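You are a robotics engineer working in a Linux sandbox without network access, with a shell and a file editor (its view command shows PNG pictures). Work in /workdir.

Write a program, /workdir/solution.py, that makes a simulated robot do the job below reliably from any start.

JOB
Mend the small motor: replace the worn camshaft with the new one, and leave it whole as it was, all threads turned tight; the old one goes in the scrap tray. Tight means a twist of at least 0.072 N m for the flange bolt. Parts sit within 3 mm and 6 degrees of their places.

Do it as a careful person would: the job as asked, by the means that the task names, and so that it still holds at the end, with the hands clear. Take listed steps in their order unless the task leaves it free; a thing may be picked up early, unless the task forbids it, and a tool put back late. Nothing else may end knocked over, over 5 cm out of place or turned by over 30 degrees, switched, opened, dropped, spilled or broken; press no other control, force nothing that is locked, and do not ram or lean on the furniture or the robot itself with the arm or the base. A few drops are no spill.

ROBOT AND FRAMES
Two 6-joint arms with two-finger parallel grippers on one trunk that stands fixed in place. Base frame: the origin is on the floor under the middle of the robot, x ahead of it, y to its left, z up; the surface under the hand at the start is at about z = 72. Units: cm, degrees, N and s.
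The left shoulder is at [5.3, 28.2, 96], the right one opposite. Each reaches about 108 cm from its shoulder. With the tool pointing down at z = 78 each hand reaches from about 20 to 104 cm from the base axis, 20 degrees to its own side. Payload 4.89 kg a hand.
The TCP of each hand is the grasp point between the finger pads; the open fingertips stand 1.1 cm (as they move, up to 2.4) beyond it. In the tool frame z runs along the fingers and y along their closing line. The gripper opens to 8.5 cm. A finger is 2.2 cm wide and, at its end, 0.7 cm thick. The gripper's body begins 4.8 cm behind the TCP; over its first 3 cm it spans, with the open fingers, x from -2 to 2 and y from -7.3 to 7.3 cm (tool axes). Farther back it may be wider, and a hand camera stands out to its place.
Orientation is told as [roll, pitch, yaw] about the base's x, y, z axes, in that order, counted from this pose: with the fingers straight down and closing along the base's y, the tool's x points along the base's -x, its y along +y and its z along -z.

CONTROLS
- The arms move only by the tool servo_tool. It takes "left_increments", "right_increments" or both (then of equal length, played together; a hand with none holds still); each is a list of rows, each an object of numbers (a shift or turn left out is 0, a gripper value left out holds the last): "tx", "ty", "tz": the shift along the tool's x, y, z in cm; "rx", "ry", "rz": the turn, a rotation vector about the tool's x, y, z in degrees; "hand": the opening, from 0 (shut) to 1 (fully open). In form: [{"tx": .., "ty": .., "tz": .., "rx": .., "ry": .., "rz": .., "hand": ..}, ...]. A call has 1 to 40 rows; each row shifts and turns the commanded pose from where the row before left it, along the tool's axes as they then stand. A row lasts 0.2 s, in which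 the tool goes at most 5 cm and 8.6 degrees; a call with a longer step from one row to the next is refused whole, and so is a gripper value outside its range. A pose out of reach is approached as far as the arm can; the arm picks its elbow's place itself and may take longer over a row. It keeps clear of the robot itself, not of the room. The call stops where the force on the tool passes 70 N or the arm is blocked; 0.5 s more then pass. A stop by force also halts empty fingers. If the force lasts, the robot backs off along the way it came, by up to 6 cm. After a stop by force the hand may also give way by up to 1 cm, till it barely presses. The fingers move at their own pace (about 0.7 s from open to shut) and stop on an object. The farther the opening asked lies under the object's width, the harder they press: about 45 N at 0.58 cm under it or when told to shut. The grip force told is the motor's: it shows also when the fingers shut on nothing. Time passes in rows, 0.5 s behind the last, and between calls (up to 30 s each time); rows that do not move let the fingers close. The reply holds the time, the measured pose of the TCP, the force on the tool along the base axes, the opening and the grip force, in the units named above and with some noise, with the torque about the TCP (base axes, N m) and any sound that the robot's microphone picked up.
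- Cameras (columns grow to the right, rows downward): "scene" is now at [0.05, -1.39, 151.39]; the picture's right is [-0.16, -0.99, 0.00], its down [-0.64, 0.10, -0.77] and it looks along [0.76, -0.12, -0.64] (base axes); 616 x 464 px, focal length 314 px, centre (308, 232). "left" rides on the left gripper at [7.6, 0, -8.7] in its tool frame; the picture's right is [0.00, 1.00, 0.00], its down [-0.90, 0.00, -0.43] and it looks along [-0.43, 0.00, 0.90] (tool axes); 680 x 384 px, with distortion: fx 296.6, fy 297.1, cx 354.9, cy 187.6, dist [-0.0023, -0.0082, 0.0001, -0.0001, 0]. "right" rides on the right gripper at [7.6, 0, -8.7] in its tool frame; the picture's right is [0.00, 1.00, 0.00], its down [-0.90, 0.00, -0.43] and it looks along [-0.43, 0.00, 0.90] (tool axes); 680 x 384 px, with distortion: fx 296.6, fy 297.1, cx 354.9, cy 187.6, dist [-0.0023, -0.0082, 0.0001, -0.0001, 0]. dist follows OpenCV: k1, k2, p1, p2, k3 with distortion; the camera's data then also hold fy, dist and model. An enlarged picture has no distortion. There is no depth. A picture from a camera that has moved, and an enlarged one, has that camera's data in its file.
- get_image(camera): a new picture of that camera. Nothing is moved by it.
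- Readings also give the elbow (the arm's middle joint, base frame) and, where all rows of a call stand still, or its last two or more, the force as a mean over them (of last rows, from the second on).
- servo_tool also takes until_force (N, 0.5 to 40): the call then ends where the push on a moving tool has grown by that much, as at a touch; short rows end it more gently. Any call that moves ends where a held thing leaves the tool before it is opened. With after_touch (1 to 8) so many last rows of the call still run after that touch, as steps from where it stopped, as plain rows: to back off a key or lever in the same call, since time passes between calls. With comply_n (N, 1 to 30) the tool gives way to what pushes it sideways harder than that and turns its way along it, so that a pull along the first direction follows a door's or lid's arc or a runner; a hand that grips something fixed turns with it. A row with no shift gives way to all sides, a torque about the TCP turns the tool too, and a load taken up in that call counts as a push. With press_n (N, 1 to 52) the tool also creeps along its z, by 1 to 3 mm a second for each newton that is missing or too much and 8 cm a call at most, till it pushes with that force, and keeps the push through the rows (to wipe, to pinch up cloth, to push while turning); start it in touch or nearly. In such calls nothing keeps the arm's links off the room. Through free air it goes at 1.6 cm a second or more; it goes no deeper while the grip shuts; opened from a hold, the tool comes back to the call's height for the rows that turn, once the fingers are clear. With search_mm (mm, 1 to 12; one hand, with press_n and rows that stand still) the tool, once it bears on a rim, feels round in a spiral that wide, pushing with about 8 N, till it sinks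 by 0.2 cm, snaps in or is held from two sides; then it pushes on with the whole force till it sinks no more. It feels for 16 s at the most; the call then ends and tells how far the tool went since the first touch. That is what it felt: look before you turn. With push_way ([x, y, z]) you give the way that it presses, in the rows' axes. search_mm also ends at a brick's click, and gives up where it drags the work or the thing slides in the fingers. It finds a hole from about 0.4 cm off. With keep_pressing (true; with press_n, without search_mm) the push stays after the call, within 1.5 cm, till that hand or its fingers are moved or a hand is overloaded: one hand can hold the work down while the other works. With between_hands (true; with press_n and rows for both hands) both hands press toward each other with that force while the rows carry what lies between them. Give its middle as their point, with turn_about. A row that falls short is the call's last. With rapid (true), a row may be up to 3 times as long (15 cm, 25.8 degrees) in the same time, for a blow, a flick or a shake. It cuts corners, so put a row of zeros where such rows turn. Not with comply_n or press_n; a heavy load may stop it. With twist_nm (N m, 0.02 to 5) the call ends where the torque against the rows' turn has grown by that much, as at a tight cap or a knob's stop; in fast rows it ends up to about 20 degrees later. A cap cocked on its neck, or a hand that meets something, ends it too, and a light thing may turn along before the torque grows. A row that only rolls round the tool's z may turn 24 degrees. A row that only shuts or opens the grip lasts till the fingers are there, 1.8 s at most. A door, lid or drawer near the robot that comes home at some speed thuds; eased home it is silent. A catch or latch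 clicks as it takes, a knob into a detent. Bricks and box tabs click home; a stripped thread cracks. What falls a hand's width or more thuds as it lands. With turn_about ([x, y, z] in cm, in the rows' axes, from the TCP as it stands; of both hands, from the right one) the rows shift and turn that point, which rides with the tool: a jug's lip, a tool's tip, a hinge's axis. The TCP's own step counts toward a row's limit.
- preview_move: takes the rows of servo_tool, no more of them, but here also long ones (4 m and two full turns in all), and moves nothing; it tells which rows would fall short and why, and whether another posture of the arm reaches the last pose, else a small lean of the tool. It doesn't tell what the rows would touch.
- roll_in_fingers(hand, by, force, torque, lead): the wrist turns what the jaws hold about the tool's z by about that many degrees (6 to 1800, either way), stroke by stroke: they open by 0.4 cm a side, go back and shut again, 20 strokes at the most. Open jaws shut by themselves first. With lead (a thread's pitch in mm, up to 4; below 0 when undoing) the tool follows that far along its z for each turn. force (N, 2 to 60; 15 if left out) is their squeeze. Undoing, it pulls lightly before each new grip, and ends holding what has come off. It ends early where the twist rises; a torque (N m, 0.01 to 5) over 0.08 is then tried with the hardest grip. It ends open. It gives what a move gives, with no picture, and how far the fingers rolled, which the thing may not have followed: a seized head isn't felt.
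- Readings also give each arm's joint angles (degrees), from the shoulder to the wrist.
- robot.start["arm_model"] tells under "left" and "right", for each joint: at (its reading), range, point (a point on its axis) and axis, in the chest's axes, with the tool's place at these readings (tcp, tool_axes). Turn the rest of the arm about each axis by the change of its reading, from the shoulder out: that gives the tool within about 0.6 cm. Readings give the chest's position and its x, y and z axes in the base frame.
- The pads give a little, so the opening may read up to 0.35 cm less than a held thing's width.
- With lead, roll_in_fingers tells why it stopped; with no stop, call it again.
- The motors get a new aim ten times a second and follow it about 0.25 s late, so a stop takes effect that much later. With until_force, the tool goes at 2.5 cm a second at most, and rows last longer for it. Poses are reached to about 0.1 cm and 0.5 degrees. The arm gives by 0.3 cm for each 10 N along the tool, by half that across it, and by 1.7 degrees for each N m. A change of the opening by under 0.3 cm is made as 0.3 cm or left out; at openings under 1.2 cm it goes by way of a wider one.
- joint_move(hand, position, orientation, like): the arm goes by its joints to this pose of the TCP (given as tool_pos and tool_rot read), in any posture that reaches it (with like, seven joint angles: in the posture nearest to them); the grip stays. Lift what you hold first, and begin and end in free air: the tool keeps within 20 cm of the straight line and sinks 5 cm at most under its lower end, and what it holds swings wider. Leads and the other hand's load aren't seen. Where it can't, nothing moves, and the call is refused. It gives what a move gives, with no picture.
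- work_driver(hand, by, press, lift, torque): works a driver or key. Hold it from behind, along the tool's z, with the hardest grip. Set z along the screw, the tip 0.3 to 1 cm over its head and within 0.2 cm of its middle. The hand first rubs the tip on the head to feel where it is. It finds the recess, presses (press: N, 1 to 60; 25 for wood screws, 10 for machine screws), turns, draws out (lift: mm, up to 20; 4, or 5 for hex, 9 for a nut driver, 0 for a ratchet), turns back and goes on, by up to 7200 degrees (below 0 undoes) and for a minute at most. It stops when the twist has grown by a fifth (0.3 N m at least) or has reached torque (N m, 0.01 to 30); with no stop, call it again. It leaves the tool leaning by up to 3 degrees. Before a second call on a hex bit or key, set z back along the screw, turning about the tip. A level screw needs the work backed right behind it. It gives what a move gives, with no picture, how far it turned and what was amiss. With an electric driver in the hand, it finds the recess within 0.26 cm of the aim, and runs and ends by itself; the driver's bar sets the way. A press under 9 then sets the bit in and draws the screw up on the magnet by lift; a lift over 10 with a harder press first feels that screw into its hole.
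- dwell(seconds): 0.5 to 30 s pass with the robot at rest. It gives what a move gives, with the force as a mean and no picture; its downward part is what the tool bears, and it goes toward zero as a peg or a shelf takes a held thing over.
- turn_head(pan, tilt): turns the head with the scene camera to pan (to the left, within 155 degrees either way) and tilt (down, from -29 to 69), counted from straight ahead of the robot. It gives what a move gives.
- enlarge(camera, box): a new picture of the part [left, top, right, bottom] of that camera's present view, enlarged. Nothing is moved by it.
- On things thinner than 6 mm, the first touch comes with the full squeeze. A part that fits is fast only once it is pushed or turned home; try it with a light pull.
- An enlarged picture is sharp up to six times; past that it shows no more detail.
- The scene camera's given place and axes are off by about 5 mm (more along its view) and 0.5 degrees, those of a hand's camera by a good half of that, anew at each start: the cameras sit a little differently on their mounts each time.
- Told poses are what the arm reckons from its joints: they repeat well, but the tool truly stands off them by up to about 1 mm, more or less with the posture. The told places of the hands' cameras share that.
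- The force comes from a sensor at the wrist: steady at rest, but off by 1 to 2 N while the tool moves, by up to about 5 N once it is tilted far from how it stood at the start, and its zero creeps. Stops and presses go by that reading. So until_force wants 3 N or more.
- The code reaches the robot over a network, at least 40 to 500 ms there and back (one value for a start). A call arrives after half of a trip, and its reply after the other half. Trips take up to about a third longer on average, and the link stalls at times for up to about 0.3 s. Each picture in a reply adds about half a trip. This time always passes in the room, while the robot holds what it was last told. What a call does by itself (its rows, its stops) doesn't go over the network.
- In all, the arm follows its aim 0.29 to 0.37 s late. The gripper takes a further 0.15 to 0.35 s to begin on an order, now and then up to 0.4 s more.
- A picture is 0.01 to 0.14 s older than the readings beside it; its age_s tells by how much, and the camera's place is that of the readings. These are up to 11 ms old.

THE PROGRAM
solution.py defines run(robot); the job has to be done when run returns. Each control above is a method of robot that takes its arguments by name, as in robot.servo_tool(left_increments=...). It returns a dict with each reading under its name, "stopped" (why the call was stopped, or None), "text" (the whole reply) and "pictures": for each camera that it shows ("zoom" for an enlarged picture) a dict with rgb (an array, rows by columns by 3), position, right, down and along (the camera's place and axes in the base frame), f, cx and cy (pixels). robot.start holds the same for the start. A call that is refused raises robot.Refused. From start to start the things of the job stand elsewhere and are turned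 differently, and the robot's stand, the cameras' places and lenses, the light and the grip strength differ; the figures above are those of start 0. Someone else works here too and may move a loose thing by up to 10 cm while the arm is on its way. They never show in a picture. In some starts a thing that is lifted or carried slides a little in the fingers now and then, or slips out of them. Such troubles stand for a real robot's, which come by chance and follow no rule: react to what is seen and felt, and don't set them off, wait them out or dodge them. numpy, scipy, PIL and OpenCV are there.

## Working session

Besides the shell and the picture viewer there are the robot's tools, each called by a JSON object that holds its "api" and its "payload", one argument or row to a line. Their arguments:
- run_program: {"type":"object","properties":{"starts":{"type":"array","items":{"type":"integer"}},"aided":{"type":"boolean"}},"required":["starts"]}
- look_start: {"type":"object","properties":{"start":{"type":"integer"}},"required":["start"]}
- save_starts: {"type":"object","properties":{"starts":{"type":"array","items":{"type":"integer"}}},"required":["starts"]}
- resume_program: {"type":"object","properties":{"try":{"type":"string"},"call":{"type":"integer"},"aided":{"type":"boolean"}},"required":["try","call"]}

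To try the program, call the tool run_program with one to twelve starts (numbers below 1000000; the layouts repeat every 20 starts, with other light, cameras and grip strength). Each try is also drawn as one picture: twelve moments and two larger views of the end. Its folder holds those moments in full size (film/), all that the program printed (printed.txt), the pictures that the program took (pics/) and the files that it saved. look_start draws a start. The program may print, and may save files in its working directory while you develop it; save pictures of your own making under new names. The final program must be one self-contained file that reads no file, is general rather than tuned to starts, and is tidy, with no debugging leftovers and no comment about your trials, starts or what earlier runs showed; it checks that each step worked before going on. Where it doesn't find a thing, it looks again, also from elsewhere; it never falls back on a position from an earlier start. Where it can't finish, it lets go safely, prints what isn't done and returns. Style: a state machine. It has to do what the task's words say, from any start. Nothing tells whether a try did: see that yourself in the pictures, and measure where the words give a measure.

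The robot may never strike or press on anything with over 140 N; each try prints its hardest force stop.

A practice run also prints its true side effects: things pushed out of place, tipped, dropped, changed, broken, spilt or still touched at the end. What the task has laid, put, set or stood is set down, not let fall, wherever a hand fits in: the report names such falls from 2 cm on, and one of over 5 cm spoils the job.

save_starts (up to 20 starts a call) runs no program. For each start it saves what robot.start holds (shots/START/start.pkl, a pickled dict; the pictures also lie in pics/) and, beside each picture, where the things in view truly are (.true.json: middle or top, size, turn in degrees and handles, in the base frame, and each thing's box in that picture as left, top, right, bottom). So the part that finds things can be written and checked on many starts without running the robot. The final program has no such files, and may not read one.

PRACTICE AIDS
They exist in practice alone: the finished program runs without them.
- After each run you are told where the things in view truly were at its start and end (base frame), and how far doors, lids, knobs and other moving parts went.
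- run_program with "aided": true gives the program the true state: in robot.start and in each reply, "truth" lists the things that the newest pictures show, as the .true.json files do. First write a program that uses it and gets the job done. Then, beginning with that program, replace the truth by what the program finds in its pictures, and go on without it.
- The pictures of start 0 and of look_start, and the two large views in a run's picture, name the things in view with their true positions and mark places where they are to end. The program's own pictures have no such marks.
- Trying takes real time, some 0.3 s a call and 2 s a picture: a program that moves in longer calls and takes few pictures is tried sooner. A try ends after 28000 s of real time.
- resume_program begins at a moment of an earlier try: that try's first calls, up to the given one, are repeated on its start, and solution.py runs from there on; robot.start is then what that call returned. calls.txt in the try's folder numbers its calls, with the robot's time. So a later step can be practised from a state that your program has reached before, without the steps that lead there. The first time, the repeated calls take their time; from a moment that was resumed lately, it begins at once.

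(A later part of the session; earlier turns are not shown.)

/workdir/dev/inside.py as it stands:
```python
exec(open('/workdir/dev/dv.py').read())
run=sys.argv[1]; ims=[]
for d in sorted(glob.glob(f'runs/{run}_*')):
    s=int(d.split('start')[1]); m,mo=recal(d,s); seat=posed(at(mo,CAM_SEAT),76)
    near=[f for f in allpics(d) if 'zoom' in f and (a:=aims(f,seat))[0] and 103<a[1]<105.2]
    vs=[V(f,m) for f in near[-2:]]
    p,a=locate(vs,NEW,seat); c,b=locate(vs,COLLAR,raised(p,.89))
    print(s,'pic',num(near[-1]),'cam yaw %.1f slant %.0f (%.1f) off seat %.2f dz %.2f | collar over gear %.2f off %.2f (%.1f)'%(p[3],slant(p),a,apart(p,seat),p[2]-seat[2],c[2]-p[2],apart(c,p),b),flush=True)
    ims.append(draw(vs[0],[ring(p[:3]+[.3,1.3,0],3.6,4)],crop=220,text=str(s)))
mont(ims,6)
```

{"api": "run_program", "payload": {
  "starts": [186,187,188,189,191,193,194,195,196,197,199,200]
}}

```text
start 186: the program ran to its end; ended at 1534 s after 706 calls; force stops 0; side effects: none; picture: runs/034_start186/film.png
truly, at the start (base frame, cm): new camshaft middle [70.5, -17.5, 78.7], turned 10.0 degrees; side cover middle [75.4, 5.0, 87.4], turned -90.0 degrees; flange bolt middle [67.8, 12.6, 86.1], turned -90.0 degrees; flange bolt middle [71.5, -4.1, 86.1], turned -90.0 degrees; flange bolt middle [83.0, 1.8, 86.1], turned -90.0 degrees; flange bolt middle [81.1, 14.1, 86.1], turned -90.0 degrees; scrap tray top [86.5, -23.2, 73.9], turned -90.0 degrees; small motor middle [76.5, 2.4, 82.7], turned -90.0 degrees
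truly, at the end (base frame, cm): side cover middle [75.4, 5.0, 87.4], turned -90.0 degrees; flange bolt middle [67.8, 12.6, 86.1], turned -176.0 degrees; flange bolt middle [71.5, -4.1, 86.1], turned 112.0 degrees; flange bolt middle [83.0, 1.8, 86.1], turned -56.0 degrees; flange bolt middle [81.1, 14.0, 86.1], turned -54.0 degrees; worn camshaft middle [86.7, -23.3, 76.5], turned -106.0 degrees; scrap tray top [86.5, -23.2, 73.9], turned -90.0 degrees
Trying to put the thrust collar back: the collar slipped out of the fingers.
A bolt is tight at 0.17 N m.
A bolt is tight at 0.15 N m.
A bolt is tight at 0.16 N m.
A bolt is tight at 0.18 N m.
The motor is mended.

start 187: the program ran to its end; ended at 1729 s after 681 calls; force stops 0; side effects: none; picture: runs/034_start187/film.png
truly, at the start (base frame, cm): new camshaft middle [70.5, -17.5, 78.7], turned 10.0 degrees; side cover middle [75.4, 5.0, 87.4], turned -90.0 degrees; flange bolt middle [67.8, 12.6, 86.1], turned -90.0 degrees; flange bolt middle [71.5, -4.1, 86.1], turned -90.0 degrees; flange bolt middle [83.0, 1.8, 86.1], turned -90.0 degrees; flange bolt middle [81.1, 14.1, 86.1], turned -90.0 degrees; scrap tray top [86.5, -23.2, 73.9], turned -90.0 degrees; small motor middle [76.5, 2.4, 82.7], turned -90.0 degrees; 12 mm tee wrench middle [97.8, 53.2, 78.2], turned -92.0 degrees; spanner middle [97.2, 49.9, 77.8], turned 178.0 degrees; wire brush middle [79.0, -40.0, 74.0], turned -6.0 degrees
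truly, at the end (base frame, cm): side cover middle [75.5, 4.9, 87.4], turned -90.0 degrees; flange bolt middle [67.9, 12.6, 86.1], turned 108.0 degrees; flange bolt middle [71.6, -4.1, 86.1], turned -148.0 degrees; flange bolt middle [83.0, 1.7, 86.1], turned -1.0 degrees; flange bolt middle [81.2, 14.0, 86.1], turned 34.0 degrees; worn camshaft middle [86.9, -23.3, 76.5], turned -99.0 degrees; scrap tray top [86.5, -23.2, 73.9], turned -90.0 degrees
A bolt is tight at 0.17 N m.
A bolt is tight at 0.16 N m.
A bolt is tight at 0.16 N m.
A bolt is tight at 0.16 N m.
The motor is mended.

start 188: the program ran to its end; ended at 1482 s after 681 calls; force stops 0; side effects: none; picture: runs/034_start188/film.png
truly, at the start (base frame, cm): new camshaft middle [70.5, -17.5, 78.7], turned 10.0 degrees; side cover middle [75.4, 5.0, 87.4], turned -90.0 degrees; flange bolt middle [67.8, 12.6, 86.1], turned -90.0 degrees; flange bolt middle [71.5, -4.1, 86.1], turned -90.0 degrees; flange bolt middle [83.0, 1.8, 86.1], turned -90.0 degrees; flange bolt middle [81.1, 14.1, 86.1], turned -90.0 degrees; scrap tray top [86.5, -23.2, 73.9], turned -90.0 degrees; small motor middle [76.5, 2.4, 82.7], turned -90.0 degrees; engine board middle [81.5, 3.0, 74.4], turned -90.0 degrees
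truly, at the end (base frame, cm): side cover middle [75.4, 5.0, 87.4], turned -90.0 degrees; flange bolt middle [67.8, 12.7, 86.1], turned 124.0 degrees; flange bolt middle [71.5, -4.1, 86.1], turned -88.0 degrees; flange bolt middle [83.0, 1.8, 86.1], turned -164.0 degrees; flange bolt middle [81.1, 14.0, 86.1], turned 126.0 degrees; worn camshaft middle [86.8, -23.3, 76.5], turned -106.0 degrees; scrap tray top [86.5, -23.2, 73.9], turned -90.0 degrees
A bolt is tight at 0.16 N m.
A bolt is tight at 0.15 N m.
A bolt is tight at 0.15 N m.
A bolt is tight at 0.16 N m.
The motor is mended.

start 189: the program ran to its end; ended at 1578 s after 686 calls; force stops 0; side effects: none; picture: runs/034_start189/film.png
truly, at the start (base frame, cm): new camshaft middle [70.5, -17.5, 78.7], turned 10.0 degrees; side cover middle [75.4, 5.0, 87.4], turned -90.0 degrees; flange bolt middle [67.8, 12.6, 86.1], turned -90.0 degrees; flange bolt middle [71.5, -4.1, 86.1], turned -90.0 degrees; flange bolt middle [83.0, 1.8, 86.1], turned -90.0 degrees; flange bolt middle [81.1, 14.1, 86.1], turned -90.0 degrees; scrap tray top [86.5, -23.2, 73.9], turned -90.0 degrees; small motor middle [76.5, 2.4, 82.7], turned -90.0 degrees; wire brush middle [79.0, -40.0, 74.0], turned -6.0 degrees; scrap tray middle [86.5, -23.2, 75.1], turned -90.0 degrees; engine board middle [81.5, 3.0, 74.4], turned -90.0 degrees
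truly, at the end (base frame, cm): side cover middle [75.3, 5.0, 87.4], turned -90.0 degrees; flange bolt middle [67.8, 12.7, 86.1], turned -85.0 degrees; flange bolt middle [71.5, -4.1, 86.1], turned -113.0 degrees; flange bolt middle [82.9, 1.8, 86.1], turned -108.0 degrees; flange bolt middle [81.0, 14.1, 86.1], turned -8.0 degrees; worn camshaft middle [86.7, -23.2, 76.5], turned -101.0 degrees; scrap tray top [86.5, -23.2, 73.9], turned -90.0 degrees
A bolt is tight at 0.16 N m.
A bolt is tight at 0.20 N m.
A bolt is tight at 0.20 N m.
A bolt is tight at 0.15 N m.
The motor is mended.

start 191: the program ran to its end; ended at 1611 s after 791 calls; force stops 0; side effects: none; picture: runs/034_start191/film.png
truly, at the start (base frame, cm): new camshaft middle [65.5, -12.5, 78.7], turned 10.0 degrees; side cover middle [70.4, 10.0, 87.4], turned -90.0 degrees; flange bolt middle [62.8, 17.6, 86.1], turned -90.0 degrees; flange bolt middle [66.5, 0.9, 86.1], turned -90.0 degrees; flange bolt middle [78.0, 6.8, 86.1], turned -90.0 degrees; flange bolt middle [76.1, 19.1, 86.1], turned -90.0 degrees; scrap tray top [81.5, -18.2, 73.9], turned -90.0 degrees; small motor middle [71.5, 7.4, 82.7], turned -90.0 degrees; scrap tray middle [81.5, -18.2, 75.1], turned -90.0 degrees; wire brush middle [74.0, -35.0, 74.0], turned -6.0 degrees; engine board middle [76.5, 8.0, 74.4], turned -90.0 degrees
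truly, at the end (base frame, cm): side cover middle [70.4, 10.0, 87.4], turned -90.0 degrees; flange bolt middle [62.8, 17.6, 86.1], turned 113.0 degrees; flange bolt middle [66.5, 0.9, 86.1], turned -120.0 degrees; flange bolt middle [78.0, 6.8, 86.1], turned -81.0 degrees; flange bolt middle [76.1, 19.0, 86.1], turned -101.0 degrees; worn camshaft middle [81.3, -18.3, 76.5], turned -74.0 degrees; scrap tray top [81.5, -18.2, 73.9], turned -90.0 degrees; rubber mallet middle [58.0, -66.0, 74.9], turned -2.0 degrees
Trying to check that the dots still face each other: the new camshaft has been dragged round.
A bolt is tight at 0.16 N m.
A bolt is tight at 0.16 N m.
A bolt is tight at 0.17 N m.
A bolt is tight at 0.18 N m.
The motor is mended.

start 193: the program ran to its end; ended at 1419 s after 658 calls; force stops 0; side effects: none; picture: runs/034_start193/film.png
truly, at the start (base frame, cm): new camshaft middle [65.5, -12.5, 78.7], turned 10.0 degrees; side cover middle [70.4, 10.0, 87.4], turned -90.0 degrees; flange bolt middle [62.8, 17.6, 86.1], turned -90.0 degrees; flange bolt middle [66.5, 0.9, 86.1], turned -90.0 degrees; flange bolt middle [78.0, 6.8, 86.1], turned -90.0 degrees; flange bolt middle [76.1, 19.1, 86.1], turned -90.0 degrees; scrap tray top [81.5, -18.2, 73.9], turned -90.0 degrees; small motor middle [71.5, 7.4, 82.7], turned -90.0 degrees; wire brush middle [74.0, -35.0, 74.0], turned -6.0 degrees; scrap tray middle [81.5, -18.2, 75.1], turned -90.0 degrees; engine board middle [76.5, 8.0, 74.4], turned -90.0 degrees; scrubbing brush middle [83.7, -48.0, 76.2], turned 5.0 degrees
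truly, at the end (base frame, cm): side cover middle [70.3, 9.9, 87.4], turned -90.0 degrees; flange bolt middle [62.8, 17.6, 86.1], turned 128.0 degrees; flange bolt middle [66.5, 0.9, 86.1], turned -10.0 degrees; flange bolt middle [78.0, 6.8, 86.1], turned 149.0 degrees; flange bolt middle [76.1, 19.0, 86.1], turned 133.0 degrees; worn camshaft middle [81.6, -18.4, 76.5], turned -101.0 degrees; scrap tray top [81.5, -18.2, 73.9], turned -90.0 degrees; rubber mallet middle [58.0, -66.0, 74.9], turned -2.0 degrees
A bolt is tight at 0.17 N m.
A bolt is tight at 0.15 N m.
A bolt is tight at 0.16 N m.
A bolt is tight at 0.19 N m.
The motor is mended.

start 194: the program ran to its end; ended at 1773 s after 705 calls; force stops 0; side effects: none; picture: runs/034_start194/film.png
truly, at the start (base frame, cm): new camshaft middle [75.5, -17.5, 78.7], turned 10.0 degrees; side cover middle [80.4, 5.0, 87.4], turned -90.0 degrees; flange bolt middle [72.8, 12.6, 86.1], turned -90.0 degrees; flange bolt middle [76.5, -4.1, 86.1], turned -90.0 degrees; flange bolt middle [88.0, 1.8, 86.1], turned -90.0 degrees; flange bolt middle [86.1, 14.1, 86.1], turned -90.0 degrees; scrap tray top [91.5, -23.2, 73.9], turned -90.0 degrees; wire brush middle [84.0, -40.0, 74.0], turned -6.0 degrees; scrap tray middle [91.5, -23.2, 75.1], turned -90.0 degrees; small motor middle [81.5, 2.4, 82.7], turned -90.0 degrees; scrubbing brush middle [93.7, -53.0, 76.2], turned 5.0 degrees
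truly, at the end (base frame, cm): side cover middle [80.4, 5.0, 87.4], turned -90.0 degrees; flange bolt middle [72.7, 12.6, 86.1], turned 160.0 degrees; flange bolt middle [76.5, -4.1, 86.1], turned -72.0 degrees; flange bolt middle [87.9, 1.8, 86.1], turned -89.0 degrees; flange bolt middle [86.0, 14.0, 86.1], turned 159.0 degrees; worn camshaft middle [91.8, -23.1, 76.5], turned -112.0 degrees; scrap tray top [91.5, -23.2, 73.9], turned -90.0 degrees
A bolt is tight at 0.17 N m.
A bolt is tight at 0.18 N m.
A bolt is tight at 0.16 N m.
A bolt is tight at 0.15 N m.
The motor is mended.

start 195: the program ran to its end; ended at 1399 s after 668 calls; force stops 0; side effects: none; picture: runs/034_start195/film.png
truly, at the start (base frame, cm): new camshaft middle [70.5, -22.5, 78.7], turned 10.0 degrees; side cover middle [75.4, 0.0, 87.4], turned -90.0 degrees; flange bolt middle [67.8, 7.6, 86.1], turned -90.0 degrees; flange bolt middle [71.5, -9.1, 86.1], turned -90.0 degrees; flange bolt middle [83.0, -3.2, 86.1], turned -90.0 degrees; flange bolt middle [81.1, 9.1, 86.1], turned -90.0 degrees; scrap tray top [86.5, -28.2, 73.9], turned -90.0 degrees; small motor middle [76.5, -2.6, 82.7], turned -90.0 degrees
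truly, at the end (base frame, cm): side cover middle [75.4, 0.0, 87.4], turned -90.0 degrees; flange bolt middle [67.8, 7.7, 86.1], turned 96.0 degrees; flange bolt middle [71.5, -9.1, 86.1], turned 99.0 degrees; flange bolt middle [82.9, -3.2, 86.1], turned -148.0 degrees; flange bolt middle [81.1, 9.1, 86.1], turned -87.0 degrees; worn camshaft middle [86.6, -28.2, 76.5], turned -107.0 degrees; scrap tray top [86.5, -28.2, 73.9], turned -90.0 degrees
A bolt is tight at 0.15 N m.
A bolt is tight at 0.15 N m.
A bolt is tight at 0.15 N m.
A bolt is tight at 0.18 N m.
The motor is mended.

start 196: the program ran to its end; ended at 1414 s after 689 calls; force stops 0; side effects: none; picture: runs/034_start196/film.png
truly, at the start (base frame, cm): new camshaft middle [70.5, -17.5, 78.7], turned 10.0 degrees; side cover middle [75.4, 5.0, 87.4], turned -90.0 degrees; flange bolt middle [67.8, 12.6, 86.1], turned -90.0 degrees; flange bolt middle [71.5, -4.1, 86.1], turned -90.0 degrees; flange bolt middle [83.0, 1.8, 86.1], turned -90.0 degrees; flange bolt middle [81.1, 14.1, 86.1], turned -90.0 degrees; scrap tray top [86.5, -23.2, 73.9], turned -90.0 degrees; scrap tray middle [86.5, -23.2, 75.1], turned -90.0 degrees; wire brush middle [79.0, -40.0, 74.0], turned -6.0 degrees; small motor middle [76.5, 2.4, 82.7], turned -90.0 degrees
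truly, at the end (base frame, cm): side cover middle [75.4, 5.0, 87.4], turned -90.0 degrees; flange bolt middle [67.8, 12.7, 86.1], turned -53.0 degrees; flange bolt middle [71.6, -4.1, 86.1], turned -17.0 degrees; flange bolt middle [83.0, 1.8, 86.1], turned -93.0 degrees; flange bolt middle [81.1, 14.1, 86.1], turned -157.0 degrees; worn camshaft middle [87.2, -23.2, 76.5], turned -113.0 degrees; scrap tray top [86.5, -23.2, 73.9], turned -90.0 degrees
A bolt is tight at 0.17 N m.
A bolt is tight at 0.16 N m.
A bolt is tight at 0.17 N m.
A bolt is tight at 0.15 N m.
The motor is mended.

start 197: the program ran to its end; ended at 1409 s after 685 calls; force stops 0; side effects: none; picture: runs/034_start197/film.png
truly, at the start (base frame, cm): new camshaft middle [70.5, -17.5, 78.7], turned 10.0 degrees; side cover middle [75.4, 5.0, 87.4], turned -90.0 degrees; flange bolt middle [67.8, 12.6, 86.1], turned -90.0 degrees; flange bolt middle [71.5, -4.1, 86.1], turned -90.0 degrees; flange bolt middle [81.1, 14.1, 86.1], turned -90.0 degrees; scrap tray top [86.5, -23.2, 73.9], turned -90.0 degrees; wire brush middle [79.0, -40.0, 74.0], turned -6.0 degrees; small motor middle [76.5, 2.4, 82.7], turned -90.0 degrees
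truly, at the end (base frame, cm): side cover middle [75.4, 5.0, 87.4], turned -90.0 degrees; flange bolt middle [67.8, 12.7, 86.1], turned -123.0 degrees; flange bolt middle [71.5, -4.1, 86.1], turned -176.0 degrees; flange bolt middle [82.9, 1.8, 86.1], turned -67.0 degrees; flange bolt middle [81.1, 14.0, 86.1], turned 78.0 degrees; worn camshaft middle [86.6, -23.2, 76.5], turned -106.0 degrees; scrap tray top [86.5, -23.2, 73.9], turned -90.0 degrees
A bolt is tight at 0.16 N m.
A bolt is tight at 0.19 N m.
A bolt is tight at 0.19 N m.
A bolt is tight at 0.17 N m.
The motor is mended.

start 199: the program ran to its end; ended at 1470 s after 679 calls; force stops 0; side effects: none; picture: runs/034_start199/film.png
truly, at the start (base frame, cm): new camshaft middle [65.5, -22.5, 78.7], turned 10.0 degrees; side cover middle [70.4, 0.0, 87.4], turned -90.0 degrees; flange bolt middle [62.8, 7.7, 86.1], turned -90.0 degrees; flange bolt middle [66.5, -9.1, 86.1], turned -90.0 degrees; flange bolt middle [78.0, -3.2, 86.1], turned -90.0 degrees; flange bolt middle [76.1, 9.1, 86.1], turned -90.0 degrees; scrap tray top [81.5, -28.2, 73.9], turned -90.0 degrees; wire brush middle [74.0, -45.0, 74.0], turned -6.0 degrees; small motor middle [71.5, -2.6, 82.7], turned -90.0 degrees; scrubbing brush middle [83.7, -58.0, 76.2], turned 5.0 degrees; scrap tray middle [81.5, -28.2, 75.1], turned -90.0 degrees
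truly, at the end (base frame, cm): side cover middle [70.4, -0.1, 87.4], turned -90.0 degrees; flange bolt middle [62.9, 7.6, 86.1], turned -120.0 degrees; flange bolt middle [66.5, -9.1, 86.1], turned 15.0 degrees; flange bolt middle [78.0, -3.3, 86.1], turned -81.0 degrees; flange bolt middle [76.2, 9.0, 86.1], turned 59.0 degrees; worn camshaft middle [81.6, -28.2, 76.5], turned -96.0 degrees; scrap tray top [81.5, -28.2, 73.9], turned -90.0 degrees
A bolt is tight at 0.16 N m.
A bolt is tight at 0.18 N m.
A bolt is tight at 0.18 N m.
A bolt is tight at 0.17 N m.
The motor is mended.

start 200: the program ran to its end; ended at 1444 s after 680 calls; force stops 0; side effects: none; picture: runs/034_start200/film.png
truly, at the start (base frame, cm): new camshaft middle [75.5, -17.5, 78.7], turned 10.0 degrees; side cover middle [80.4, 5.0, 87.4], turned -90.0 degrees; flange bolt middle [72.8, 12.6, 86.1], turned -90.0 degrees; flange bolt middle [88.0, 1.8, 86.1], turned -90.0 degrees; flange bolt middle [86.1, 14.1, 86.1], turned -90.0 degrees; scrap tray top [91.5, -23.2, 73.9], turned -90.0 degrees; small motor middle [81.5, 2.4, 82.7], turned -90.0 degrees
truly, at the end (base frame, cm): side cover middle [80.3, 4.9, 87.4], turned -90.0 degrees; flange bolt middle [72.7, 12.6, 86.1], turned -88.0 degrees; flange bolt middle [76.5, -4.1, 86.1], turned -70.0 degrees; flange bolt middle [87.9, 1.7, 86.1], turned -145.0 degrees; flange bolt middle [86.0, 14.0, 86.1], turned 167.0 degrees; worn camshaft middle [91.5, -23.2, 76.5], turned -92.0 degrees; scrap tray top [91.5, -23.2, 73.9], turned -90.0 degrees
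A bolt is tight at 0.16 N m.
A bolt is tight at 0.17 N m.
A bolt is tight at 0.16 N m.
A bolt is tight at 0.19 N m.
The motor is mended.
```

```bash
cd /workdir && python3 dev/inside.py 034; cmp solution.py runs/034_start200/solution.py && cmp solution.py runs/032_start160/solution.py && echo "solution.py = the tried one"; grep -n "^import\|^from" solution.py; grep -c "open(" solution.py
```

```text
186 pic 477 cam yaw 76.5 slant 0 (1.9) off seat 0.03 dz 0.04 | collar over gear 0.81 off 0.05 (1.2)
187 pic 446 cam yaw 78.5 slant 0 (1.9) off seat 0.05 dz 0.06 | collar over gear 0.81 off 0.09 (1.3)
188 pic 444 cam yaw 76.9 slant 0 (1.9) off seat 0.07 dz 0.08 | collar over gear 0.79 off 0.07 (1.2)
189 pic 457 cam yaw 76.3 slant 0 (1.8) off seat 0.04 dz -0.04 | collar over gear 0.67 off 0.06 (1.2)
191 pic 564 cam yaw 74.5 slant 0 (1.9) off seat 0.03 dz 0.04 | collar over gear 0.82 off 0.07 (1.2)
193 pic 434 cam yaw 75.8 slant 0 (1.9) off seat 0.02 dz 0.06 | collar over gear 0.84 off 0.03 (1.2)
194 pic 464 cam yaw 78.3 slant 0 (1.8) off seat 0.03 dz 0.07 | collar over gear 0.74 off 0.08 (1.3)
195 pic 443 cam yaw 76.2 slant 0 (2.0) off seat 0.06 dz 0.09 | collar over gear 0.76 off 0.08 (1.3)
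196 pic 458 cam yaw 78.7 slant 0 (1.9) off seat 0.04 dz 0.05 | collar over gear 0.77 off 0.09 (1.2)
197 pic 453 cam yaw 76.1 slant 0 (1.9) off seat 0.07 dz 0.06 | collar over gear 0.81 off 0.08 (1.2)
199 pic 441 cam yaw 75.9 slant 0 (1.8) off seat 0.04 dz 0.04 | collar over gear 0.67 off 0.07 (1.1)
200 pic 454 cam yaw 76.1 slant 0 (1.9) off seat 0.04 dz 0.01 | collar over gear 0.79 off 0.04 (1.2)
solution.py = the tried one
10:from collections import Counter, defaultdict
11:from dataclasses import dataclass, replace
12:from enum import Enum
13:from itertools import chain, islice, product
15:import cv2
16:import numpy as np
17:from scipy.spatial.transform import Rotation
0
```

View /workdir/tmp/m1.png

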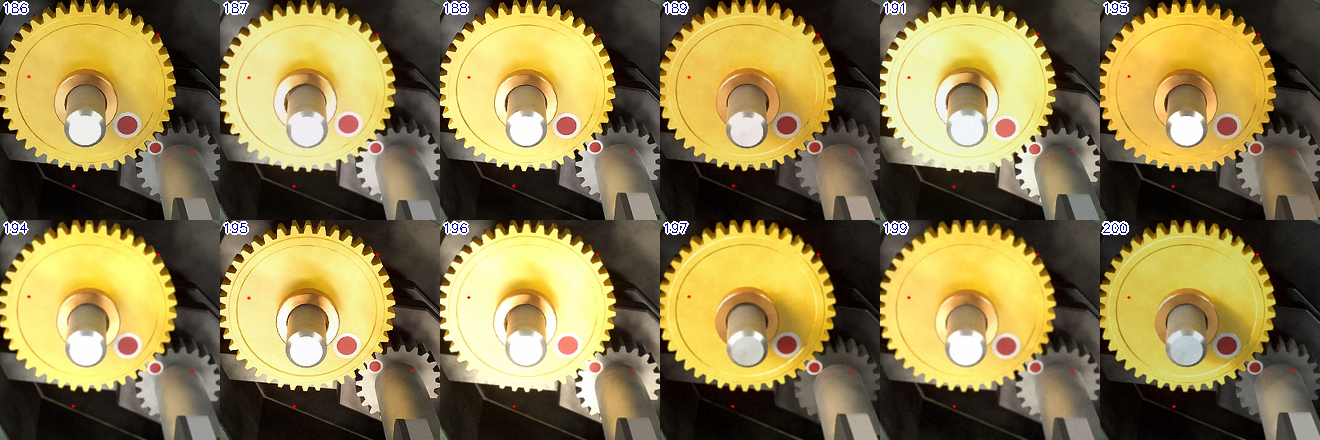

